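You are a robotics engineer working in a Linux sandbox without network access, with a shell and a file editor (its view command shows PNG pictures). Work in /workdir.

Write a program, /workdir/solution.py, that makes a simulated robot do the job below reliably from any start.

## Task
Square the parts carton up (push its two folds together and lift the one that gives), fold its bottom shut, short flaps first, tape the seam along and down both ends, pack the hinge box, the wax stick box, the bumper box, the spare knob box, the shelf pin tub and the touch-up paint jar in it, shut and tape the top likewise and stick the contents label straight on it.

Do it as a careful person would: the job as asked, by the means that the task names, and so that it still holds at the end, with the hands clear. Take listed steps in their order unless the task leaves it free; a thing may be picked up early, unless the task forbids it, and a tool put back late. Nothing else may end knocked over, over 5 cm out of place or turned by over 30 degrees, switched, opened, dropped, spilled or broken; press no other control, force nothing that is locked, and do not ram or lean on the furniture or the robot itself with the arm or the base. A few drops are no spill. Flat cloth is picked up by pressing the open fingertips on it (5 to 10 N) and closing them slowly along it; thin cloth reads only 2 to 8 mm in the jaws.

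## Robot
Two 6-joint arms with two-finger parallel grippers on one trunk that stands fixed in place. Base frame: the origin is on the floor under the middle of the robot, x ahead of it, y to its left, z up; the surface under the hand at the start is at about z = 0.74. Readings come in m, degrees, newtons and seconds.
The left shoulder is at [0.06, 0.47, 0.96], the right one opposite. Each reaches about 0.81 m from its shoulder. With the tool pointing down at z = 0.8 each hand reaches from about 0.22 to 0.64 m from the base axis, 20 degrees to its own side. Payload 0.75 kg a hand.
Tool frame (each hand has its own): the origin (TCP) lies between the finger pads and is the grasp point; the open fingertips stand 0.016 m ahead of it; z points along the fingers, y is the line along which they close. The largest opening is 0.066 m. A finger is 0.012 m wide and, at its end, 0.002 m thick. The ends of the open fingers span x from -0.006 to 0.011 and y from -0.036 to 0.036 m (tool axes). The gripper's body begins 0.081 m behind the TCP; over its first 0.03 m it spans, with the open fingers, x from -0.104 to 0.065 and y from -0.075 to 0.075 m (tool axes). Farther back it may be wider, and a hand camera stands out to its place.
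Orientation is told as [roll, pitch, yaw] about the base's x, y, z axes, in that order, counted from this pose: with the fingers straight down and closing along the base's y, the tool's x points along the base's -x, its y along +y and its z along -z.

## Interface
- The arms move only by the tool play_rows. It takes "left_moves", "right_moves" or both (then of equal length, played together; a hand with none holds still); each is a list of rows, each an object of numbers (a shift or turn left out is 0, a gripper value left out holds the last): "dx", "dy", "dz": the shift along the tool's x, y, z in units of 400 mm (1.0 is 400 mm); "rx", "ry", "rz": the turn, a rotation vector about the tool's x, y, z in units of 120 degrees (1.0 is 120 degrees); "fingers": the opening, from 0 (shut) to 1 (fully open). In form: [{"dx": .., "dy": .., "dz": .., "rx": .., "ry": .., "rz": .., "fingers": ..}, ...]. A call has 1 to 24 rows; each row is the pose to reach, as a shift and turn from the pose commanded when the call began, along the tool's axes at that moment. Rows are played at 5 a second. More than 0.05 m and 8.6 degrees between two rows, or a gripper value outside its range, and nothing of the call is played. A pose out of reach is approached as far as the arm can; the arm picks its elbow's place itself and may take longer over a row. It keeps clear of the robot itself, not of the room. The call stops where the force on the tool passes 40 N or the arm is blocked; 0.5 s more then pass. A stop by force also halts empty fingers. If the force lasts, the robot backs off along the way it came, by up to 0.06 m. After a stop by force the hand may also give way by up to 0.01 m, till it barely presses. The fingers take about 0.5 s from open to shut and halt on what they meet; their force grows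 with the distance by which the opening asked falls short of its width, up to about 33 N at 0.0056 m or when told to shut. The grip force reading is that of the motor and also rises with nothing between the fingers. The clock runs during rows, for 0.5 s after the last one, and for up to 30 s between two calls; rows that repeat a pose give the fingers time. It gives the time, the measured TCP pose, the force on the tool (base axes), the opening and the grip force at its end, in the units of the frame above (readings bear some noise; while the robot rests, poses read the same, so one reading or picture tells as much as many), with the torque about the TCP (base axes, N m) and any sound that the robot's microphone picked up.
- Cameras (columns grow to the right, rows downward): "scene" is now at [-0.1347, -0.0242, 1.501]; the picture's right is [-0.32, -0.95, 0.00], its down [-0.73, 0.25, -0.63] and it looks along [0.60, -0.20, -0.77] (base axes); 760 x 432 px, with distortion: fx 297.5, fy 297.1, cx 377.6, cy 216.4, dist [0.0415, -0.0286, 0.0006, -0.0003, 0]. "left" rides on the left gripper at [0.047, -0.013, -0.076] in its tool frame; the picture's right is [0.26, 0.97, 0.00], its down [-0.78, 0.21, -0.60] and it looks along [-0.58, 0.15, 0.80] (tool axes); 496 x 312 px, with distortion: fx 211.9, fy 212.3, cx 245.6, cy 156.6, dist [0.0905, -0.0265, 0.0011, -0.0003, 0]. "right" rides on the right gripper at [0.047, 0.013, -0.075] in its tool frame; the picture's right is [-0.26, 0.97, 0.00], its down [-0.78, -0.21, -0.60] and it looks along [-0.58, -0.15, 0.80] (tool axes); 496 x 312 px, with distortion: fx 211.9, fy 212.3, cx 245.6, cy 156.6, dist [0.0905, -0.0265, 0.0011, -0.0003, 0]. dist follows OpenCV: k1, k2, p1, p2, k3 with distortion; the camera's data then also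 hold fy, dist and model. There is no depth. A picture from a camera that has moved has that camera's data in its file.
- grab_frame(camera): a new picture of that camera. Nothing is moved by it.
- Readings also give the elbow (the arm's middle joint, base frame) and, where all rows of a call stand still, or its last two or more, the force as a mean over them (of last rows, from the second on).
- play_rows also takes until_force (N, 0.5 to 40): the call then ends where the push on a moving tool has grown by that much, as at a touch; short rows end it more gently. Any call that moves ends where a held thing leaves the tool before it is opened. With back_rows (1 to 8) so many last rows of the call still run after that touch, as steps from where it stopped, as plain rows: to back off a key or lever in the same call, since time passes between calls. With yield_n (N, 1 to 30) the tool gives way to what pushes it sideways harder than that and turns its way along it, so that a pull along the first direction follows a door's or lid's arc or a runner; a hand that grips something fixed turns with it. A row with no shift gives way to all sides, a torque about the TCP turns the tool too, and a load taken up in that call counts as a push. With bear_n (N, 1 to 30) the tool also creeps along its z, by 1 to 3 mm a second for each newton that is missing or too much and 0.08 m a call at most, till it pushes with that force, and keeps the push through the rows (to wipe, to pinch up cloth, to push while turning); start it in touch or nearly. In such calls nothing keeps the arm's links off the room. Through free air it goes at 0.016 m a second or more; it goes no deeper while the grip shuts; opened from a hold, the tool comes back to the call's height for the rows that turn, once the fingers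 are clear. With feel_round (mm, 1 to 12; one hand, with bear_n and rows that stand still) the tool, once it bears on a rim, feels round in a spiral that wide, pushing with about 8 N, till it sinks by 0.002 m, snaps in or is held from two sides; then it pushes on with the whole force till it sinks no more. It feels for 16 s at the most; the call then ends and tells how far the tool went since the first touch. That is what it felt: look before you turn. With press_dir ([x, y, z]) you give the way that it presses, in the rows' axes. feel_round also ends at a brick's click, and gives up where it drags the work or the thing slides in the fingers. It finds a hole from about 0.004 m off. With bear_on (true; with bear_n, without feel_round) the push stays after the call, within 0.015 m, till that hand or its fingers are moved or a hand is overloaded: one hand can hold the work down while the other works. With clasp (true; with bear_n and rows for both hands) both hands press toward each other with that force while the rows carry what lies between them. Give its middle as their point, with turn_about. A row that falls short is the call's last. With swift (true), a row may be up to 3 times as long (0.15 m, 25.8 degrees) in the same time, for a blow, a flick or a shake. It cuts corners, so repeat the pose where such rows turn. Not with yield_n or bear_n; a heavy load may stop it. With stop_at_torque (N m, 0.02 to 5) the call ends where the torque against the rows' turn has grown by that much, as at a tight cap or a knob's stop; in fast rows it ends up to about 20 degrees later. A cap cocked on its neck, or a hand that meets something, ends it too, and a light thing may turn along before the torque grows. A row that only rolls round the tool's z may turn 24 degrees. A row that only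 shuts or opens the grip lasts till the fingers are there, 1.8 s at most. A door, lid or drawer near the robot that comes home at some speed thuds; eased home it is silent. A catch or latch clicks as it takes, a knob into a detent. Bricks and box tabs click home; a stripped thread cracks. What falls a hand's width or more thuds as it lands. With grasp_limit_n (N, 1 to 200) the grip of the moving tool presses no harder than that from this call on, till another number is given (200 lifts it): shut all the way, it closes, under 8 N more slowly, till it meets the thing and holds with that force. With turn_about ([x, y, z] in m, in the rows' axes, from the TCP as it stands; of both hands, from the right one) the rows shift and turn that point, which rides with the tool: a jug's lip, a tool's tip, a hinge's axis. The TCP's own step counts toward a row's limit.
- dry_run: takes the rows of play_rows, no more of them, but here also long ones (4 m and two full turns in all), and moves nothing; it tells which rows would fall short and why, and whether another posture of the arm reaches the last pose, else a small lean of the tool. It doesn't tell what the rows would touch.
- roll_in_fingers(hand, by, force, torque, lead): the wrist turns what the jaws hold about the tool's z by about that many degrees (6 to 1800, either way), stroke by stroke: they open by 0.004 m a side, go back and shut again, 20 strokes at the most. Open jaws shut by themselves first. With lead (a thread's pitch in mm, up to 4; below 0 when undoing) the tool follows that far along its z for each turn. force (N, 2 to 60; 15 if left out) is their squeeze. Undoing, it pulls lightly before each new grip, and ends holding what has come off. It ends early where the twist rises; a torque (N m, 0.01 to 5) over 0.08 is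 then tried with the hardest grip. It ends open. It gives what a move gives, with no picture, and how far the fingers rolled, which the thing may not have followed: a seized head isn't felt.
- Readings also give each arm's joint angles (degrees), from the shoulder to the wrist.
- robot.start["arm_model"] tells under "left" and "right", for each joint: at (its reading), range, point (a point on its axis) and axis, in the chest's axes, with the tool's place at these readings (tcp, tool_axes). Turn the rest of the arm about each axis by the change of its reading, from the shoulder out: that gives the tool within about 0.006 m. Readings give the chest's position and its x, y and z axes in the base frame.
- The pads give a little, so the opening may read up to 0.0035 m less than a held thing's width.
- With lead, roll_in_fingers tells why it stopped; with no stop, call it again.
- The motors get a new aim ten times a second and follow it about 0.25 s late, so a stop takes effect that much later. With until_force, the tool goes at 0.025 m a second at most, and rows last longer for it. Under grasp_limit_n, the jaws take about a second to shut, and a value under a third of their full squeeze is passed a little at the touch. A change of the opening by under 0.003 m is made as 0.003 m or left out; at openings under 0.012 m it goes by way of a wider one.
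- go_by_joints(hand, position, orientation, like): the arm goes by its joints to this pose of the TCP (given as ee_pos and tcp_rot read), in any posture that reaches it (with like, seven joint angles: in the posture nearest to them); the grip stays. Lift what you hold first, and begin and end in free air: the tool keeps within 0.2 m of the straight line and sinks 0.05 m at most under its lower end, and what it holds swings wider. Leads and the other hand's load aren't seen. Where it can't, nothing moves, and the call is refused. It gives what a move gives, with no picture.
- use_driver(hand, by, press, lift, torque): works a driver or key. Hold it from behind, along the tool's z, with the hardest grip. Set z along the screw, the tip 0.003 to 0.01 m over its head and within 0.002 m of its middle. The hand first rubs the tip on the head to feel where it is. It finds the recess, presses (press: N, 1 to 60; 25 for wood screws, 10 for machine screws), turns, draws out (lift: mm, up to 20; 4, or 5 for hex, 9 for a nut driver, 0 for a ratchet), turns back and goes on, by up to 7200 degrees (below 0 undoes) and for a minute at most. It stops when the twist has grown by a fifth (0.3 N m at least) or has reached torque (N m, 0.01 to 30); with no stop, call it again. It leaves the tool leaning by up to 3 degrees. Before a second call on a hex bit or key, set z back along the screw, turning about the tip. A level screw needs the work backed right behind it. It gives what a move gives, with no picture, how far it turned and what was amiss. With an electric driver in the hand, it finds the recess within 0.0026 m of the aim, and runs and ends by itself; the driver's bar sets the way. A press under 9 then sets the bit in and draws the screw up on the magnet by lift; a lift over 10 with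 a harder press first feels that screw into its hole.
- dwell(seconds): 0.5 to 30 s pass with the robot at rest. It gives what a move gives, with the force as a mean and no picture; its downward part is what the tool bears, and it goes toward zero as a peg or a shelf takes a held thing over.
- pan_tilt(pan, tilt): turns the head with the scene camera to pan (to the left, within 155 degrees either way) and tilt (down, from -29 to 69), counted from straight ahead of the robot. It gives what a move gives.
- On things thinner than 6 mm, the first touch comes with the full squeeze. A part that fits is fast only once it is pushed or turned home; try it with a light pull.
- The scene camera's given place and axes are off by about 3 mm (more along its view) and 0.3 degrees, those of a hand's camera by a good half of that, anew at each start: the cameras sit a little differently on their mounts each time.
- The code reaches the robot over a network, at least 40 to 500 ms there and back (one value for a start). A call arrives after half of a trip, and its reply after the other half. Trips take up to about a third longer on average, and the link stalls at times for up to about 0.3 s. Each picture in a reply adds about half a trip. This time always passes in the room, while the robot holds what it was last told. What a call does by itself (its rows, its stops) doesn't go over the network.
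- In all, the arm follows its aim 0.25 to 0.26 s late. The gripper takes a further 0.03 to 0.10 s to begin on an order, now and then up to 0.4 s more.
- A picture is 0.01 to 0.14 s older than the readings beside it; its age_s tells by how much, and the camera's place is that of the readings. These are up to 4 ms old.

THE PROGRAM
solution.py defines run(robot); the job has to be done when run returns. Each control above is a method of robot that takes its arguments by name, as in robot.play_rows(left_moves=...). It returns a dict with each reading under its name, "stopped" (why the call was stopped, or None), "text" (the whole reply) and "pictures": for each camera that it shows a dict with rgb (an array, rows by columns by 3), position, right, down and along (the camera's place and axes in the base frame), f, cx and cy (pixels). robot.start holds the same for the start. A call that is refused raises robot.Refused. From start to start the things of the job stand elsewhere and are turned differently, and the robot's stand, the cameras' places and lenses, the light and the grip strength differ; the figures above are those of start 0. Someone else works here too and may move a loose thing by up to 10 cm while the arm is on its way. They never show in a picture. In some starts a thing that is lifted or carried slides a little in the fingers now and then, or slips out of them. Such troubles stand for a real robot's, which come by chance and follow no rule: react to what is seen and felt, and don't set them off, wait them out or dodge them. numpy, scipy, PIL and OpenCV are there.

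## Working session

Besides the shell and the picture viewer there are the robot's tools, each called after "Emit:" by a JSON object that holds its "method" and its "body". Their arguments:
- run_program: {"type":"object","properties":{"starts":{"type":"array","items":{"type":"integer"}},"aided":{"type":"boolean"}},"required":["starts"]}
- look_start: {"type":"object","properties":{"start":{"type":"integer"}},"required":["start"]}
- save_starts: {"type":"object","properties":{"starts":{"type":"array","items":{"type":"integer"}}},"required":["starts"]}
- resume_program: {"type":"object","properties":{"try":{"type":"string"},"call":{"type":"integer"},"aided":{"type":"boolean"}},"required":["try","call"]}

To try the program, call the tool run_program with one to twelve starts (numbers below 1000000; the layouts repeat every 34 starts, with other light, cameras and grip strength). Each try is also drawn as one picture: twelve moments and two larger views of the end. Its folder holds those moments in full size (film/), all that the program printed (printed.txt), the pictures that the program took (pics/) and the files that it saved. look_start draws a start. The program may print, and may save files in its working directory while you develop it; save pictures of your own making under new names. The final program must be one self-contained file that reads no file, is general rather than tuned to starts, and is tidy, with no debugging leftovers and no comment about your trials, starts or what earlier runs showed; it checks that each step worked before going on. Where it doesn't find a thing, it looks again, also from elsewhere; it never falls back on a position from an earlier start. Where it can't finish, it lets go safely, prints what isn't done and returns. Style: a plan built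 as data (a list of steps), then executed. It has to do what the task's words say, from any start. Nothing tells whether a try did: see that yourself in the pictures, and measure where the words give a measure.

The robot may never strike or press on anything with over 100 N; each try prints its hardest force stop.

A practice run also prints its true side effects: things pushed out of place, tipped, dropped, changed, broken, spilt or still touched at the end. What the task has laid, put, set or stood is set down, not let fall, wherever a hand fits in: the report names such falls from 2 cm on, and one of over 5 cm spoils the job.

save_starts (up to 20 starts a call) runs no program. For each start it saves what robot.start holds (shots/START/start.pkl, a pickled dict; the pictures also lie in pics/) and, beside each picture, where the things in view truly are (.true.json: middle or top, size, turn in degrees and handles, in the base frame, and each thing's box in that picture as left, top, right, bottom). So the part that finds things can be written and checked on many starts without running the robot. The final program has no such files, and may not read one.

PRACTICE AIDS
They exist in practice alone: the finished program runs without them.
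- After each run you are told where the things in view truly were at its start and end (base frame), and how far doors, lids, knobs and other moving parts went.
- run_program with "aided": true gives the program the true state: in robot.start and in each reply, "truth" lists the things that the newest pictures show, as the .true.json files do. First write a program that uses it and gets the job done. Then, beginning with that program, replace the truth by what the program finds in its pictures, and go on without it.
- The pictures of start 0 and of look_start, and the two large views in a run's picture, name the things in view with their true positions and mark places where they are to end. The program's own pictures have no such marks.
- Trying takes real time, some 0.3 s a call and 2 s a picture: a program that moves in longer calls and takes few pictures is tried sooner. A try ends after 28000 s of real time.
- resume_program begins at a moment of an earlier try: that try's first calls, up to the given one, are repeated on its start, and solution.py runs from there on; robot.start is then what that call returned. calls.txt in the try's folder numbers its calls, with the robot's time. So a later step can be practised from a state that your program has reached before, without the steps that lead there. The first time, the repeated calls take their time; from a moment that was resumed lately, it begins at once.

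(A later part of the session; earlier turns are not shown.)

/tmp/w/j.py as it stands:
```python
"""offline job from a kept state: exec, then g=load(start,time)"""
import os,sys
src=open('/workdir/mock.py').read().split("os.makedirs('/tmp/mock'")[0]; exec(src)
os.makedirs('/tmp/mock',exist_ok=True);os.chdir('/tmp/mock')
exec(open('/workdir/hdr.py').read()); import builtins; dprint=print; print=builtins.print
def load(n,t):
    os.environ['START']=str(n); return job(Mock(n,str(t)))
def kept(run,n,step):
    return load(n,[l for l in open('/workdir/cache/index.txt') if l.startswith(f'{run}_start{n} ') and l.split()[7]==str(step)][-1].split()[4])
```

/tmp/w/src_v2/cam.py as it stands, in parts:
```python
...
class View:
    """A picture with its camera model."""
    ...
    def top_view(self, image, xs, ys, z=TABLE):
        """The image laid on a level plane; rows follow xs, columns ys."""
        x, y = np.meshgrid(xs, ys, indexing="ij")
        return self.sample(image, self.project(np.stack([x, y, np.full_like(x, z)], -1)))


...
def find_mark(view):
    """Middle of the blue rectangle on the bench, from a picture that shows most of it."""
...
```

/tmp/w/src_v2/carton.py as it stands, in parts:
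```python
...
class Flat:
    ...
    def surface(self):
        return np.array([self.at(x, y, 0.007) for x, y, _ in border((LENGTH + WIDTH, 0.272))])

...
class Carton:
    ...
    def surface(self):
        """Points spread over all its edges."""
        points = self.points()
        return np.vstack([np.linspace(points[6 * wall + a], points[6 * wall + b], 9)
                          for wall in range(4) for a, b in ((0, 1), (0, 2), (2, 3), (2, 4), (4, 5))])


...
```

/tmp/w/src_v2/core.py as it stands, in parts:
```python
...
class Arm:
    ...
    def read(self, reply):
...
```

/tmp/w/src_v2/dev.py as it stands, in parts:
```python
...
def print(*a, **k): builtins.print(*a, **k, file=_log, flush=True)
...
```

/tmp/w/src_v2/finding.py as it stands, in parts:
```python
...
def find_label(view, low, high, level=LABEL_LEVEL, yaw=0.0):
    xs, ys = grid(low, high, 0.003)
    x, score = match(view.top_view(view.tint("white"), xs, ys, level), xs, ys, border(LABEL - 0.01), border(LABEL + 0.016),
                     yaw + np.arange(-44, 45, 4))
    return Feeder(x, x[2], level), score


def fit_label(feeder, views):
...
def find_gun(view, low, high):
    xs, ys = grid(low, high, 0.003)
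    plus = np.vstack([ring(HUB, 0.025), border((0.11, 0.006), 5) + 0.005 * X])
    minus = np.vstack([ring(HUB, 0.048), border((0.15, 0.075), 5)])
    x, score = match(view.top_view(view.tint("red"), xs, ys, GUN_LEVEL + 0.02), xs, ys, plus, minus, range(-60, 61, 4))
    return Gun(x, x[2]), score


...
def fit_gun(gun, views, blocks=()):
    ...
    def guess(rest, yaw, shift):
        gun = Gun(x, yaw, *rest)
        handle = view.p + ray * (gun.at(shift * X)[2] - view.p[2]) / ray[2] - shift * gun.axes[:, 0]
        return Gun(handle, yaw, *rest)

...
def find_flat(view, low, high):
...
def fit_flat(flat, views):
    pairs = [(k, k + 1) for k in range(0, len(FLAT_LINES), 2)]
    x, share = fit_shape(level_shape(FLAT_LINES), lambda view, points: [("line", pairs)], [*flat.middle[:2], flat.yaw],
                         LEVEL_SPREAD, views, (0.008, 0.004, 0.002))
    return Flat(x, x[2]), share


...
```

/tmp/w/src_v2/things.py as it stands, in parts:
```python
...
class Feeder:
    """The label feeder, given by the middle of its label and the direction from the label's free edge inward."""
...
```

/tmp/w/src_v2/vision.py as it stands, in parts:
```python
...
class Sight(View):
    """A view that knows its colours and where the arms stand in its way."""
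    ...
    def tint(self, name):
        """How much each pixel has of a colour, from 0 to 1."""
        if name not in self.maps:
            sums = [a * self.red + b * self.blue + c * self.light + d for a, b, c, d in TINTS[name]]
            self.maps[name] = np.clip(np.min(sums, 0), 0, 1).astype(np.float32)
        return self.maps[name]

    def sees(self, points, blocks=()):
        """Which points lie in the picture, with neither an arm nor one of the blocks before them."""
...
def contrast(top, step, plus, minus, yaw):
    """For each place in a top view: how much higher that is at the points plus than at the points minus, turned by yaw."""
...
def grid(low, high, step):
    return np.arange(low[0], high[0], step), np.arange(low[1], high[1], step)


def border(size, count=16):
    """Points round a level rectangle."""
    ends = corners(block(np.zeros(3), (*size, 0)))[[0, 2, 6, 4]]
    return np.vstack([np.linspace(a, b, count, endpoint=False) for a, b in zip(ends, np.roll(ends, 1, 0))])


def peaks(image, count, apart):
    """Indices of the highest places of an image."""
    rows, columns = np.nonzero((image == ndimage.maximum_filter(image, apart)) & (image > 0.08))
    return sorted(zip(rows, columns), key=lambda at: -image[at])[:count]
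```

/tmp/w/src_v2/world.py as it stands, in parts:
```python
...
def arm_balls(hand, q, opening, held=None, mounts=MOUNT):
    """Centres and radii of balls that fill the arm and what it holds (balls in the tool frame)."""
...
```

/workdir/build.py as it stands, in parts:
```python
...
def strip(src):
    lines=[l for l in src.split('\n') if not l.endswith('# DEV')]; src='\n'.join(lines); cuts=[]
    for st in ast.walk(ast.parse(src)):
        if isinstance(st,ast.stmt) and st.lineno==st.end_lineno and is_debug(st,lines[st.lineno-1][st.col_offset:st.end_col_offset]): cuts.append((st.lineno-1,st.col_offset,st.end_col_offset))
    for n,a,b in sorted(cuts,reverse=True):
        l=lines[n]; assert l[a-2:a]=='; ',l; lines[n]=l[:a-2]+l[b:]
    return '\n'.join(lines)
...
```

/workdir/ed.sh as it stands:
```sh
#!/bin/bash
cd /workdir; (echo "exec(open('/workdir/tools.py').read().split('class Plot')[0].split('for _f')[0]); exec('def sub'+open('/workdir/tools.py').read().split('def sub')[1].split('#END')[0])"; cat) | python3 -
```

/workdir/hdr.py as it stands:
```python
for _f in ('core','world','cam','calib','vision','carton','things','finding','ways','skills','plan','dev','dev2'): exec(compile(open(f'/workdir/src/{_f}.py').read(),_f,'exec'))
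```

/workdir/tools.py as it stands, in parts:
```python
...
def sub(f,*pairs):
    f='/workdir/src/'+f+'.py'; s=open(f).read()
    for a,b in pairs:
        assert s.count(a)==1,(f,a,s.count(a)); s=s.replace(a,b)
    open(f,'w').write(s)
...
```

```bash
cd /workdir && grep -n "find_label" src/*.py | cut -c1-220; grep -n "def picture" -A12 src/*.py | cut -c1-200; grep -n "views/" src/dev*.py | cut -c1-260; ls runs/104_start67/views | head -5; ls -d runs/*/views | wc -l; grep -n "def find_flat" -A16 src/finding.py src/carton.py | cut -c1-200; python3 -c "
import json;print([t['name'] for t in json.load(open('shots/200/pics/000_scene.true.json'))['things']])"
```

```text
src/dev2.py:56:                         find_label=lambda *a: (g.feeder if len(a) < 4 else Feeder(a[1], a[4], a[3]), 1), fit_hanging_label=lambda *a: (0, 1), share_inside=lambda *a: 1, fit_label=lambda f, v: (f, 1), find
src/finding.py:81:def find_label(view, low, high, level=LABEL_LEVEL, yaw=0.0):
src/skills.py:84:        self.feeder = self.search("label", lambda view: find_label(view, (0.35, self.mark[1] + 0.17), (0.8, self.mark[1] + 0.65)),
src/skills.py:906:        label = self.search("label on the carton", lambda view: find_label(view, top - 0.12, top + 0.12, top[2], K.yaw), fit_label, (-10, 5, -25))
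src/core.py:444:    def picture(self, camera):
src/core.py-445-        view = View(self.call("grab_frame", camera=camera)["pictures"][camera])
src/core.py-446-        if camera in HANDS:
src/core.py-447-            view.carry(self.arm[camera].reading, self.pose(camera))
src/core.py-448-        view.p, view.R = view.adjusted(self.camera_fix[camera])
src/core.py-449-        return view
src/dev2.py:7:        pickle.dump(dict(view=v.__dict__, balls=[np.concatenate(p) for p in zip(*B)], truth=dict(self.fresh), pose={h: a.pose for h, a in self.arm.items()}, camera=camera), open(f'views/{self.n:04d}{camera[0]}.pkl', 'wb'))
0004s.pkl
0007s.pkl
0010s.pkl
0013l.pkl
0016l.pkl
167
src/finding.py:192:def find_flat(view, low, high):
src/finding.py-193-    xs, ys = grid(low, high, 0.002)
src/finding.py-194-    light = view.top_view(view.light, xs, ys, TABLE + 0.011)
src/finding.py-195-    dark = np.clip((cv2.GaussianBlur(light, (0, 0), 4) - light) / 0.1, -0.3, 1) * view.top_view(view.tint("wood"), xs, ys, TABLE + 0.011)
src/finding.py-196-    lines = np.vstack([np.linspace(a, b, 30) for a, b in FLAT_LINES.reshape(-1, 2, 3)])
src/finding.py-197-    beside = np.vstack([lines + 0.011 * heading(a) for a in (45, 135, 225, 315)])
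src/finding.py-198-    x, score = match(cv2.GaussianBlur(dark, (0, 0), 1), xs, ys, lines, beside, np.arange(-135, -44, 1.5))
src/finding.py-199-    return Flat(x, x[2]), score
src/finding.py-200-
src/finding.py-201-
src/finding.py-202-def fit_flat(flat, views):
src/finding.py-203-    pairs = [(k, k + 1) for k in range(0, len(FLAT_LINES), 2)]
src/finding.py-204-    x, share = fit_shape(level_shape(FLAT_LINES), lambda view, points: [("line", pairs)], [*flat.middle[:2], flat.yaw],
src/finding.py-205-                         LEVEL_SPREAD, views, (0.008, 0.004, 0.002))
src/finding.py-206-    return Flat(x, x[2]), share
src/finding.py-207-
src/finding.py-208-
['parts carton', 'hinge box', 'parts carton inside', 'wax stick box', 'bumper box', 'spare knob box', 'shelf pin tub', 'touch-up paint jar', 'contents label', 'green light lead', 'green plug', 'parts carton left wall', 'parts carton back wall', 'parts carton front top flap', 'parts carton left top flap', 'parts carton front bottom flap']
```

```bash
cd /workdir && cat > /tmp/w/ps.py <<'E'
exec(open('/tmp/w/j.py').read())
import json,glob
def start_view(n):
    s=pickle.load(open(f'/workdir/shots/{n}/start.pkl','rb')); s.setdefault('text','time_s')
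    A={h:Arm(h,s) for h in HANDS}
    balls=[arm_balls(h,A[h].angles,0.066) for h in HANDS]
    v=Sight(View(s['pictures']['scene']),[np.concatenate(p) for p in zip(*balls)])
    T={t['name']:t for t in json.load(open(f'/workdir/shots/{n}/pics/000_scene.true.json'))['things']}
    return v,T
def label_margin(v,t,mark,w):
    xs,ys=grid((0.35,mark[1]+0.17),(0.8,mark[1]+0.65),0.003)
    top=v.top_view(v.tint('white')-w*v.tint('dark'),xs,ys,LABEL_LEVEL)
    sc=np.max([contrast(top,0.003,border(LABEL-0.01),border(LABEL+0.016),y) for y in np.arange(-44,45,4)],0)
    near=np.hypot(xs[:,None]-t['centre'][0],ys[None]-t['centre'][1])<0.02
    far=np.hypot(xs[:,None]-t['centre'][0],ys[None]-t['centre'][1])>0.03
    return sc[near].max(),sc[far].max()
if __name__=='__main__':
  rows=[]
  for n in list(range(20))+list(range(200,300)):
    v,T=start_view(n)
    try: mark=find_mark(v)
    except Trouble: print(n,'no mark'); continue
    t=T.get('contents label')
    if t is None: continue
    F=Feeder(t['centre'],t['yaw']+90,LABEL_LEVEL)
    if v.sees(F.middle+border(LABEL)@F.axes.T).mean()<0.95: continue
    rows.append((n,*label_margin(v,t,mark,0),*label_margin(v,t,mark,0.5),*label_margin(v,t,mark,1)))
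  rows=np.array(rows); print(len(rows))
  for k in (1,3,5):
    d=rows[:,k]-rows[:,k+1]; o=np.argsort(d)[:6]; print(k,[(int(rows[i,0]),round(rows[i,k],2),round(rows[i,k+1],2)) for i in o], 'least true',rows[:,k].min().round(2),'max false',rows[:,k+1].max().round(2))
E
time python3 /tmp/w/ps.py 2>&1 | tail -20 | sed 's/np.float64//g'
```

```text
17
1 [(271, (0.75), (0.74)), (243, (0.68), (0.58)), (266, (0.69), (0.58)), (277, (0.73), (0.6)), (247, (0.71), (0.51)), (1, (0.71), (0.51))] least true 0.68 max false 0.74
3 [(243, (0.69), (0.41)), (271, (0.8), (0.48)), (277, (0.75), (0.42)), (1, (0.73), (0.37)), (266, (0.74), (0.38)), (247, (0.74), (0.35))] least true 0.69 max false 0.48
5 [(243, (0.7), (0.52)), (266, (0.78), (0.56)), (209, (0.88), (0.61)), (5, (0.9), (0.6)), (247, (0.77), (0.34)), (213, (0.76), (0.33))] least true 0.7 max false 0.61
real	0m12.963s
user	0m12.099s
sys	0m0.607s
```

```bash
cd /workdir && cat > /tmp/w/ps2.py <<'E'
exec(open('/tmp/w/ps.py').read().split('if __name__')[0])
def getview(f):
    d=pickle.load(open(f,'rb')); v=View.__new__(View); v.__dict__.update(d['view']); s=Sight(v,d['balls']); return s,d['truth']
TINTS['black']=[(0,0,-1.2,-0.4)]
def label_margin(v,t,mark,w,inner=0.01):
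    xs,ys=grid((0.35,mark[1]+0.17),(0.8,mark[1]+0.65),0.003)
    top=v.top_view(v.tint('white')-w*v.tint('black'),xs,ys,LABEL_LEVEL)
    sc=np.max([contrast(top,0.003,border(LABEL-inner),border(LABEL+0.016),y) for y in np.arange(-44,45,4)],0)
    d=np.hypot(xs[:,None]-t['centre'][0],ys[None]-t['centre'][1])
    return sc[d<.02].max(),sc[d>.04].max()
def cases():
    for n in list(range(20))+list(range(200,300)):
        v,T=start_view(n); yield n,v,T,0.6
    for r in sorted(glob.glob('/workdir/runs/*/views')):
        if int(r.split('/')[3][:3])<85: continue
        fs=sorted(glob.glob(r+'/*s.pkl'))
        for f in fs[5:6]+fs[-6:-5]:
            v,T=getview(f); yield r.split('/')[3]+'/'+f[-9:-4],v,T,0.6
rows=[];names=[]
for n,v,T,least in cases():
    t=T.get('contents label')
    if t is None or abs(t['centre'][2]-.815)>.004: continue
    try: mark=find_mark(v)
    except Trouble: continue
    F=Feeder(t['centre'],t['yaw']+90,LABEL_LEVEL)
    if v.sees(F.middle+border(LABEL)@F.axes.T).mean()<least or not mark[1]+.2<t['centre'][1]<mark[1]+.6: continue
    names.append(n); rows.append((*label_margin(v,t,mark,0),*label_margin(v,t,mark,0.5),*label_margin(v,t,mark,1)))
rows=np.array(rows); print(len(rows))
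for k in (0,2,4):
    d=rows[:,k]-rows[:,k+1]; o=np.argsort(d)[:8]; print(k,[(names[i],round(rows[i,k],2),round(rows[i,k+1],2)) for i in o], 'least true',rows[:,k].min().round(2),'max false',rows[:,k+1].max().round(2))
E
time python3 /tmp/w/ps2.py 2>&1 | tail -20 | sed 's/np.float64//g'
```

```text
220
0 [(260, np.float32(0.64), np.float32(0.71)), ('104_start67/0067s', np.float32(0.71), np.float32(0.76)), ('104_start67/0103s', np.float32(0.71), np.float32(0.76)), (231, np.float32(0.57), np.float32(0.6)), ('102_start22/0067s', np.float32(0.67), np.float32(0.67)), (271, np.float32(0.75), np.float32(0.74)), (261, np.float32(0.51), np.float32(0.48)), (279, np.float32(0.66), np.float32(0.62))] least true 0.51 max false 0.76
2 [(261, np.float32(0.6), np.float32(0.56)), (260, np.float32(0.78), np.float32(0.71)), ('104_start67/0067s', np.float32(0.86), np.float32(0.76)), ('104_start67/0103s', np.float32(0.86), np.float32(0.76)), ('102_start22/0067s', np.float32(0.79), np.float32(0.67)), (231, np.float32(0.75), np.float32(0.6)), (271, np.float32(0.93), np.float32(0.74)), (258, np.float32(0.76), np.float32(0.56))] least true 0.6 max false 0.76
4 [(261, np.float32(0.72), np.float32(0.76)), (258, np.float32(0.89), np.float32(0.69)), (260, np.float32(0.92), np.float32(0.71)), ('102_start22/0067s', np.float32(0.91), np.float32(0.67)), (256, np.float32(0.87), np.float32(0.62)), ('104_start67/0067s', np.float32(1.02), np.float32(0.76)), ('104_start67/0103s', np.float32(1.02), np.float32(0.76)), (6, np.float32(1.09), np.float32(0.77))] least true 0.72 max false 0.83
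real	1m24.143s
user	1m22.323s
sys	0m1.518s
```

```bash
cd /workdir && cat > /tmp/w/ps3.py <<'E'
exec(open('/tmp/w/ps.py').read().split('if __name__')[0])
def getview(f):
    d=pickle.load(open(f,'rb')); v=View.__new__(View); v.__dict__.update(d['view']); s=Sight(v,d['balls']); return s,d['truth']
LAST={}
def match(top,xs,ys,plus,minus,yaws):
    scores=np.array([contrast(top,xs[1]-xs[0],plus,minus,yaw) for yaw in yaws]); k,i,j=np.unravel_index(scores.argmax(),scores.shape)
    s=scores.max(0); d=np.hypot(xs[:,None]-xs[i],ys[None]-ys[j]); LAST['second']=s[d>.03].max()
    return vec(xs[i],ys[j],yaws[k]),float(scores.max())
G=[];F=[]
for n in list(range(20))+list(range(200,300)):
    v,T=start_view(n)
    try: mark=find_mark(v)
    except Trouble: print(n,'no mark'); continue
    t=T.get('red tape gun')
    if t:
        g0=Gun(t['handles'][0],t['yaw']); vis=v.sees(g0.at(GUN_RED)).mean()
        if vis>.7:
            g,sc=find_gun(v,(0.18,-1.05),(0.85,mark[1]-0.1)); g,sh=fit_gun(g,[v]); G.append((n,vis,sc,LAST['second'],sh,np.linalg.norm((g.handle-t['handles'][0])[:2])*1000))
    t=T.get('parts carton left wall')
    if t:
        f,sc=find_flat(v,(0.12,-0.85),(0.8,0.2)); f,sh=fit_flat(f,[v]); vis=v.sees(f.surface()).mean()
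        F.append((n,vis,sc,LAST['second'],sh,np.linalg.norm((f.at(-.12)-t['centre'])[:2])*1000))
np.set_printoptions(suppress=True,precision=2,linewidth=150)
for nm,A in (('gun',np.array(G)),('flat',np.array(F))):
    print(nm,len(A),'n vis score second share err'); print(A[np.argsort(A[:,2]-A[:,3])[:6]]); print(A[np.argsort(A[:,4])[:6]]); print(A[np.argsort(-A[:,5])[:4]]); print(A[np.argsort(A[:,2])[:4]])
E
time python3 /tmp/w/ps3.py 2>&1 | tail -50
```

```text
gun 0 n vis score second share err
Traceback (most recent call last):
  File "/tmp/w/ps3.py", line 25, in <module>
    print(nm,len(A),'n vis score second share err'); print(A[np.argsort(A[:,2]-A[:,3])[:6]]); print(A[np.argsort(A[:,4])[:6]]); print(A[np.argsort(-A[:,5])[:4]]); print(A[np.argsort(A[:,2])[:4]])
                                                                        ~^^^^^
IndexError: too many indices for array: array is 1-dimensional, but 2 were indexed
real	2m44.468s
user	2m38.305s
sys	0m6.045s
```

```bash
cd /workdir && python3 - <<'E'
import glob,re,numpy as np
rows={}
for f in glob.glob('runs/*/log.txt'):
    if int(f.split('/')[1][:3])<88: continue
    step=None
    for l in open(f):
        if l.startswith('=='): step=int(l.split()[1])
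        m=re.match(r'#\d+ see (.*?) (\[|at|\s).*\[([-\d. ]+)\]$',l.strip())
        if m and step is not None:
            name=m.group(1)
            key=(name+(' flat' if 'angle' in l else ''), 'survey' if step==1 else 'later')
            rows.setdefault(key,[]).append(([float(x) for x in m.group(3).split()],f.split('/')[1],l.strip()[:90]))
for k,v in sorted(rows.items()):
    if k[1]=='survey' or k[0] in('tape gun','label','label on the carton','carton flat'):
        a=[x for x in v if len(x[0])==len(v[0][0])]
        A=np.array([x[0] for x in a]); print(k,len(a),'pcts',np.percentile(A,[0,2,10,50],axis=0).T.round(2).tolist())
        if k[1]=='survey':
            for x in sorted(a,key=lambda x:x[0][0])[:2]: print('      ',x[1],x[2])
E
```

```text
Traceback (most recent call last):
  File "<stdin>", line 7, in <module>
ValueError: invalid literal for int() with base 10: 'set'
```

```bash
cd /workdir && cat > /tmp/w/scores.py <<'E'
import glob,re,numpy as np
rows={}
for f in glob.glob('/workdir/runs/*/log.txt'):
    run=f.split('/')[3]
    if int(run[:3])<92: continue
    step=None
    for l in open(f):
        if l.startswith('=='): step=int(l.split()[1]) if l.split()[1].isdigit() else None
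        m=re.match(r'#\d+ see ([a-z -]+?) +(\[|at ).*?\[([-\d. ]+)\]$',l.strip()) or re.match(r'#\d+ see ([a-z -]+?) +()\[([-\d. ]+)\]$',l.strip())
        if m and step is not None:
            name=m.group(1)
            key=(name+(' flat' if 'angle' in l else ''), 'survey' if step==1 else 'later')
            rows.setdefault(key,[]).append(([float(x) for x in m.group(3).split()],run,l.strip()[:90]))
for k,v in sorted(rows.items()):
    if k[1]=='survey' or k[0] in('tape gun','label','label on the carton','carton flat','carton'):
        a=[x for x in v if len(x[0])==len(v[0][0])]
        A=np.array([x[0] for x in a]); print(k,len(a),'pcts',np.percentile(A,[0,2,10,50],axis=0).T.round(2).tolist())
        if k[1]=='survey':
            for x in sorted(a,key=lambda x:x[0][0])[:2]: print('      ',x[1],x[2])
E
python3 /tmp/w/scores.py
```

```text
('bumper box', 'survey') 78 pcts [[0.46, 0.48, 0.5, 0.61], [-1.0, -1.0, -1.0, -1.0]]
       093_start121 #68 see bumper box [4. 3.] 0 [ 0.46 -1.  ]
       104_start172 #67 see bumper box [ 4. -0.] 1 [ 0.47 -1.  ]
('carton', 'later') 4315 pcts [[0.61, 0.84, 0.87, 0.94]]
('carton flat', 'later') 494 pcts [[0.34, 0.4, 0.42, 0.47], [0.74, 0.78, 0.91, 0.97]]
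('carton flat', 'survey') 47 pcts [[0.39, 0.41, 0.44, 0.49], [0.92, 0.94, 0.97, 1.0]]
       098_start121 #74 see carton at [ 0.409 -0.246] -89.5 angle 2 [0.39 0.92]
       102_start54 #73 see carton at [ 0.495 -0.306] -113.2 angle 2 [0.41 1.  ]
('flat carton', 'survey') 27 pcts [[0.38, 0.4, 0.44, 0.49], [0.92, 0.95, 0.97, 0.99]]
       093_start121 #74 see flat carton at [ 0.409 -0.246] -89.5 [0.38 0.92]
       093_start119 #73 see flat carton at [ 0.472 -0.365] -112.2 [0.41 0.97]
('hinge box', 'survey') 78 pcts [[0.77, 0.8, 0.86, 0.92], [-1.0, -1.0, -1.0, -1.0]]
       098_start148 #67 see hinge box [-0. -1.] 0 [ 0.77 -1.  ]
       098_start149 #67 see hinge box [-0. -2.] -1 [ 0.78 -1.  ]
('label', 'later') 201 pcts [[0.67, 0.68, 0.72, 0.76], [0.5, 0.95, 1.0, 1.0]]
('label', 'survey') 87 pcts [[0.67, 0.7, 0.72, 0.75], [0.48, 0.49, 0.55, 1.0]]
       102_start22 #70 see label [-2.  2.] 0 [0.67 1.  ]
       102_start22 #67 see label [ 126. -119.] -26 [0.68 0.5 ]
('label on the carton', 'later') 66 pcts [[0.83, 0.83, 0.9, 0.93], [1.0, 1.0, 1.0, 1.0]]
('shelf pin tub', 'survey') 78 pcts [[0.63, 0.66, 0.74, 0.87], [-1.0, -1.0, -1.0, -1.0]]
       100_start175 #67 see shelf pin tub [ 2. -2.] 0 [ 0.63 -1.  ]
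       092_start102 #67 see shelf pin tub [7. 2.] 0 [ 0.65 -1.  ]
('spare knob box', 'survey') 78 pcts [[0.48, 0.52, 0.62, 0.78], [-1.0, -1.0, -1.0, -1.0]]
       104_start154 #67 see spare knob box [-1. -2.] -88 [ 0.48 -1.  ]
       093_start120 #67 see spare knob box [1. 0.] -74 [ 0.49 -1.  ]
('tape gun', 'later') 384 pcts [[0.68, 0.74, 0.79, 0.86], [0.42, 0.5, 0.66, 0.98]]
('tape gun', 'survey') 74 pcts [[0.69, 0.72, 0.75, 0.84], [0.76, 0.96, 0.98, 0.98]]
       102_start22 #73 see tape gun [-2. 12.] -5 [0.69 0.76]
       092_start109 #70 see tape gun [ 0. -0.] -1 [0.72 1.  ]
('touch-up paint jar', 'survey') 78 pcts [[0.41, 0.43, 0.68, 0.86], [-1.0, -1.0, -1.0, -1.0]]
       098_start150 #67 see touch-up paint jar [-2.  2.] 0 [ 0.41 -1.  ]
       098_start116 #67 see touch-up paint jar [1. 2.] 0 [ 0.43 -1.  ]
('wax stick box', 'survey') 74 pcts [[0.08, 0.09, 0.48, 0.67], [-1.0, -1.0, -1.0, -1.0]]
       092_start109 #67 see wax stick box [-14.   4.] -33 [ 0.08 -1.  ]
       092_start109 #85 see wax stick box [-14.   4.] -32 [ 0.09 -1.  ]
```

```bash
cd /workdir && ./ed.sh <<'E'
sub('finding',
('''    xs, ys = grid(low, high, 0.003)
    x, score = match(view.top_view(view.tint("white"), xs, ys, level), xs, ys, border(LABEL - 0.01), border(LABEL + 0.016),
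                     yaw + np.arange(-44, 45, 4))
    return Feeder(x, x[2], level), score
''','''    """Of the places that look most like the label, the one where its edges fit best: the instruction card is white too."""
    xs, ys = grid(low, high, 0.003)
    top, yaws = view.top_view(view.tint("white"), xs, ys, level), yaw + np.arange(-44, 45, 4)
    scores = np.array([contrast(top, 0.003, border(LABEL - 0.01), border(LABEL + 0.016), turn) for turn in yaws])
    guesses = [(Feeder((xs[i], ys[j]), yaws[scores[:, i, j].argmax()], level), float(scores[:, i, j].max()))
               for i, j in peaks(scores.max(0), 8, 15) or [(0, 0)]]
    return max(guesses, key=lambda guess: guess[1] * fit_label(guess[0], [view])[1] ** 2)
'''))
E
cat > /tmp/w/ps4.py <<'E'
exec(open('/tmp/w/ps2.py').read().split('rows=[];names')[0])
import time
rows=[];names=[]
for n,v,T,least in cases():
    t=T.get('contents label')
    if t is None or abs(t['centre'][2]-.815)>.004: continue
    try: mark=find_mark(v)
    except Trouble: continue
    F=Feeder(t['centre'],t['yaw']+90,LABEL_LEVEL); vis=v.sees(F.middle+border(LABEL)@F.axes.T).mean()
    if vis<.3 or not mark[1]+.2<t['centre'][1]<mark[1]+.6: continue
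    t0=time.time(); f,sc=find_label(v,(0.35,mark[1]+0.17),(0.8,mark[1]+0.65)); f,sh=fit_label(f,[v]); e=np.linalg.norm((f.middle-t['centre'])[:2])*1000
    rows.append((vis,sc,sh,e,time.time()-t0)); 
    if e>8 or sh<.75: print(n,np.round(rows[-1],2),flush=True)
print(len(rows),np.percentile(rows,[0,50,100],axis=0).round(2))
E
time python3 /tmp/w/ps4.py 2>&1 | tail -30
```

```text
19 [0.98 0.77 1.   8.07 0.22]
201 [ 0.44  0.7   1.   11.95  0.22]
208 [1.   0.75 1.   8.1  0.22]
219 [ 1.    0.78  1.   10.42  0.22]
221 [ 0.36  0.6   0.75 30.11  0.22]
222 [0.64 0.65 1.   9.18 0.22]
223 [ 0.7   0.64  1.   10.34  0.22]
224 [  0.39   0.42   0.5  239.62   0.22]
226 [  0.38   0.59   0.65 147.88   0.22]
228 [ 0.77  0.52  0.71 22.61  0.22]
229 [ 0.38  0.4   0.56 80.88  0.22]
233 [0.94 0.77 1.   8.18 0.36]
234 [0.39 0.49 0.75 9.13 0.34]
247 [ 1.    0.71  1.   10.53  0.22]
254 [ 0.36  0.66  0.58 28.41  0.22]
255 [0.33 0.44 0.67 5.38 0.22]
257 [0.77 0.73 1.   8.43 0.22]
261 [0.7  0.51 0.74 2.58 0.22]
262 [  0.47   0.43   0.55 201.29   0.22]
275 [ 0.52  0.63  0.58 25.61  0.22]
279 [0.75 0.66 1.   9.67 0.21]
285 [ 0.41  0.5   0.8  27.    0.22]
289 [0.36 0.58 0.75 9.84 0.21]
294 [0.55 0.54 1.   9.85 0.35]
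296 [  0.34   0.46   0.52 278.24   0.35]
299 [ 0.92  0.78  1.   12.04  0.35]
093_start116/0825s [0.31 0.41 0.67 1.9  0.22]
258 [[  0.31   0.38   0.5    0.28   0.16]
 [  1.     0.74   1.     1.91   0.33]
 [  1.     0.87   1.   278.24   0.38]]
real	1m39.922s
user	1m38.263s
sys	0m1.550s
```

```bash
cd /workdir && for s in 154 174 96 97 64; do echo "--- $s"; grep -n -E "^(Trouble|FAILED|Looking)|stopped in|^==" runs/104_start$s/log.txt | grep -B1 -E "Trouble|stopped|Looking" | cut -c1-230; done
```

```text
--- 154
65:== 6 set the items aside t=327 real 442
71:   >> 207 ['stopped in row 8 (right hand): the held thing left the tool; the commanded pose is now the measured one']
72:Trouble: something slipped out of the right hand
--
98:== 8 square the carton up t=481 real 600
104:   >> 275 ['stopped in row 14 (right hand): the force on the tool passed its limit at 54 N (the readings are from after the stop); the commanded pose is now the m']
--
279:== 16 pack the hinge box t=1058 real 1053
285:   >> 578 ['stopped in row 5 (left hand): the held thing left the tool; the commanded pose is now the measured one']
286:Trouble: something slipped out of the left hand
--- 174
15:== 2 set the items aside t=140 real 196
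21:   >> 83 ['stopped in row 5 (left hand): the held thing left the tool; the commanded pose is now the measured one']
22:Trouble: something slipped out of the left hand
--
83:== 7 set the items aside t=412 real 550
94:   >> 250 ['stopped in row 6 (left hand): the held thing left the tool; the commanded pose is now the measured one']
95:Trouble: something slipped out of the left hand
--
293:== 16 pack the hinge box t=1186 real 1174
299:   >> 577 ['stopped in row 5 (left hand): the held thing left the tool; the commanded pose is now the measured one']
300:Trouble: something slipped out of the left hand
--- 96
15:== 2 set the items aside t=152 real 203
16:Trouble: the right hand finds no grip on the hinge box
--- 97
15:== 2 set the items aside t=123 real 176
21:   >> 87 ['stopped in row 5 (left hand): the force on the tool passed its limit at 41 N (the readings are from after the stop); the commanded pose is now the mea']
--
70:== 7 set the items aside t=280 real 390
76:Trouble: the fingers missed the shelf pin tub
--- 64
305:== 19 pack the spare knob box t=1357 real 1248
312:   >> 625 ['stopped in row 7 (left hand): the held thing left the tool; the commanded pose is now the measured one']
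313:Trouble: something slipped out of the left hand
```

```bash
cd /workdir && sed -n 15,32p runs/104_start97/log.txt | cut -c1-210; echo; sed -n 70,80p runs/104_start97/log.txt | cut -c1-210; echo; sed -n 98,116p runs/104_start154/log.txt | cut -c1-210; grep -n "def square" -A52 src/skills.py | sed -n 1,70p
```

```text
== 2 set the items aside t=123 real 176
  grip left 0.0134 58 [0. 0. 0.] [0.34 0.5  0.74] 0
#76 see hinge box [-3. -2.] -0 [0.87 0.99]
#79 pick l p[0.337 0.064 0.766] e[ 1. -0.  1.] dq[ 0.  -0.2  0.1  0.1 -0.2 -0.2] F[ 4. -5.  0.] o0.0659
  there hinge box True
  width 0.0436
   >> 87 ['stopped in row 5 (left hand): the force on the tool passed its limit at 41 N (the readings are from after the stop); the commanded pose is now the mea']
#93 see wax stick box [ 0. -2.] -2 [0.6  0.74]
#93 see bumper box [ 2. -1.] -2 [0.52 0.55]
#93 see spare knob box [ 3. -2.] -3 [0.8  0.86]
#93 see shelf pin tub [3. 1.] 0 [0.88 0.92]
#93 see touch-up paint jar [ 1. -1.] 0 [0.95 0.97]
KEEP 2 set the items aside time 156.9 n 93
== 3 set the items aside t=157 real 222
  grip left 0.014 2 [0. 0. 0.] [0.34  0.315 0.74 ] 0
#96 see bumper box [-3. -1.] -0 [0.92 0.9 ]
#98 pick l p[0.442 0.113 0.759] e[ 1.  2. -1.] dq[ 0.1  0.   0.1  0.4  0.1 -0.4] F[-9. 10.  0.] o0.0601
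  there bumper box True

== 7 set the items aside t=280 real 390
  grip left 0.007 -20 [  0. -50.   0.] [0.4   0.595 0.74 ] 0
#170 see shelf pin tub [-1. -1.] 0 [0.41 0.68]
#174 pick l p[0.652 0.09  0.758] e[-0.  1. -1.] dq[ 0.   0.1 -0.1 -0.5  0.2  0.8] F[-2.  3.  2.] o0.0608
  there shelf pin tub False
  width 0.0
Trouble: the fingers missed the shelf pin tub
#179 see hinge box [-3. -3.] 0 [0.61 0.93]
#179 see wax stick box [-1. -1.] 0 [0.58 0.87]
#179 see bumper box [ 2. -0.] -0 [0.71 0.73]
#179 see spare knob box [1. 0.] -83 [0.61 0.8 ]

== 8 square the carton up t=481 real 600
  best 0.0127 20
  goal [ 0.366 -0.305  0.74 ] -90
#271 see carton at [ 0.374 -0.433] -84.4 angle 2 [0.49 0.97]
#272 see carton at [ 0.374 -0.433] -84.4 angle 2 [0.49 0.97]
#274 see carton at [ 0.373 -0.433] -84.5 angle 2 err [-2. -2.] [0.48 0.97]
   >> 275 ['stopped in row 14 (right hand): the force on the tool passed its limit at 54 N (the readings are from after the stop); the commanded pose is now the m']
#277 see carton at [ 0.372 -0.318] -89.7 angle 2 err [-2. -2.] [0.48 1.  ]
#278 see carton at [ 0.372 -0.318] -89.7 angle 2 err [-2. -2.] [0.48 1.  ]
#280 see carton at [ 0.372 -0.318] -89.7 angle 2 err [-2. -2.] [0.48 1.  ]
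#283 see carton at [ 0.369 -0.307] -90.4 angle 2 err [-2. -1.] [0.49 0.99]
#284 see carton at [ 0.369 -0.308] -90.4 angle 2 err [-2. -2.] [0.49 1.  ]
#290 see carton at [ 0.369 -0.307] -90.4 angle 2 err [-2. -1.] [0.49 0.98]
#297  l p[ 0.381 -0.093  0.753] e[3. 3. 2.] dq[ 0.4 -0.4  0.3  0.5  0.3 -0.4] F[-2.  5.  5.] o0.0
#298  l p[ 0.382 -0.092  0.752] e[4. 3. 2.] dq[ 0.5 -0.3  0.1  1.1  0.3 -0.8] F[0. 7. 5.] o0.0
#298  r p[ 0.349 -0.514  0.769] e[  3. -11.   2.] dq[-1.5 -0.8 -0.1 -0.1 -0.8  0.5] F[ -2. -12.   2.] o0.0661
#298  C[0.373, -0.224, 0.742] y-90 t0 lw=2 
#300  r p[ 0.354 -0.325  0.932] e[ 2. -5.  4.] dq[-0.1 -0.9  0.2 -1.6 -0.3  0.8] F[-5. -5. 14.] o0.0661
#300  C[0.373, -0.226, 0.743] y-91 t0 lw=91 
364:    def square(self):
365-        """Push the folds together, lift the right one and bend the carton past the square, so that it stays open."""
366-        def ways(flat):
367-            left, right = squaring_ways(flat)
368-            return {L: left, R: sum(right, [])}
369-
370-        if self.flat.angle > 70:
371-            return
372-        left, (push, *_) = squaring_ways(self.get_ready(self.see_flat, ways, {L: 0, R: 1}))
373-        self.trace({L: left[:1], R: push[:1]})
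374-        for hand in HANDS:
375-            self.settle(hand)
376-        landed = self.trace({L: left[1:2], R: push[1:2]}, step=0.005)
377-        self.trace({L: left[2:3]}, step=0.005); show(self, L)
378-        self.trace({R: push[2:]}, step=0.006); show(self, L); show(self, R); carton(self)
379-        behind = {hand: (self.target(hand)[0] - self.pose(hand)[0]) @ self.flat.along for hand in HANDS}
380-        if not landed or self.flat.angle < 10 and behind[L] - behind[R] < 0.006:
381-            self.trace({L: left[1::-1], R: push[1::-1]}, step=0.012)
382-            raise Trouble("the hands do not bear on the carton's folds")
383-        self.lifted = True
384-        short = max(0.0, (left[2][0] - self.pose(L)[0]) @ self.flat.along - 0.005)
385-        _, (_, lift, over, back) = squaring_ways(Flat(self.flat.at(-short), self.flat.yaw, self.flat.angle))
386-        self.trace({R: lift}, step=0.01); show(self, R); carton(self)
387-        self.trace({L: left[3:]}); carton(self)
388-        self.trace({R: over}, step=0.015); show(self, R); carton(self)
389-        self.call("dwell", seconds=2)
390-        self.trace({R: back}, step=0.015); carton(self)
391-
392-    def check_square(self):
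393-        flat = self.see_flat()
394-        if flat.angle <= 70:
395-            raise Trouble("the carton does not stay open")
396-        self.note_carton(lying_tube(flat, flat.angle))
397-
398-    def carry_ratings(self, K, goal):
399-        stages = carry_stages(K, goal)
400-        yield min(0.02, self.clearance(carried_surface(K, stages)) - 0.005) + max(0, 0.02 - self.clearance(K.surface()))
401-        ways = carry_ways(stages)
402-        yield min(self.reach(hand, ways[hand]) for hand in HANDS) + 0.005
403-        yield self.rate_both({hand: way[5:] for hand, way in ways.items()}, CLASP_FINGERS, NOT_CARTON)
404-
405-    def stands_well(self, ratings):
406-        K, placed = self.carton, self.placed
407-        if ratings == self.placed_for and np.linalg.norm(K.centre - placed.centre) < 0.015 and abs(K.yaw - placed.yaw) < 5:
408-            return True
409-        return all(rating > 0.005 for rating in ratings(K))
410-
411-    def see_placed_carton(self):
412-        K = self.see_carton()
413-        if not self.stands_well(self.placed_for):
414-            raise Trouble("the carton is not where it was put")
415-        return K
416-
```

```bash
cd /workdir && python3 lint.py; T=400 python3 mock.py 170 1800.9 2>&1 | grep -i "trouble\|FAILED\|mock\|CRASH" | head; cat solution.py
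```

```text
no attribute sum return errors(x), {camera: sum(g.sum() > 12 for g, shot in zip(good, shots) if s
lint done
mock ok
for _f in ('core','world','cam','calib','vision','carton','things','finding','ways','skills','plan','dev','dev2'): exec(compile(open(f'/workdir/src/{_f}.py').read(),_f,'exec'))
def run(robot): devrun(robot)
```

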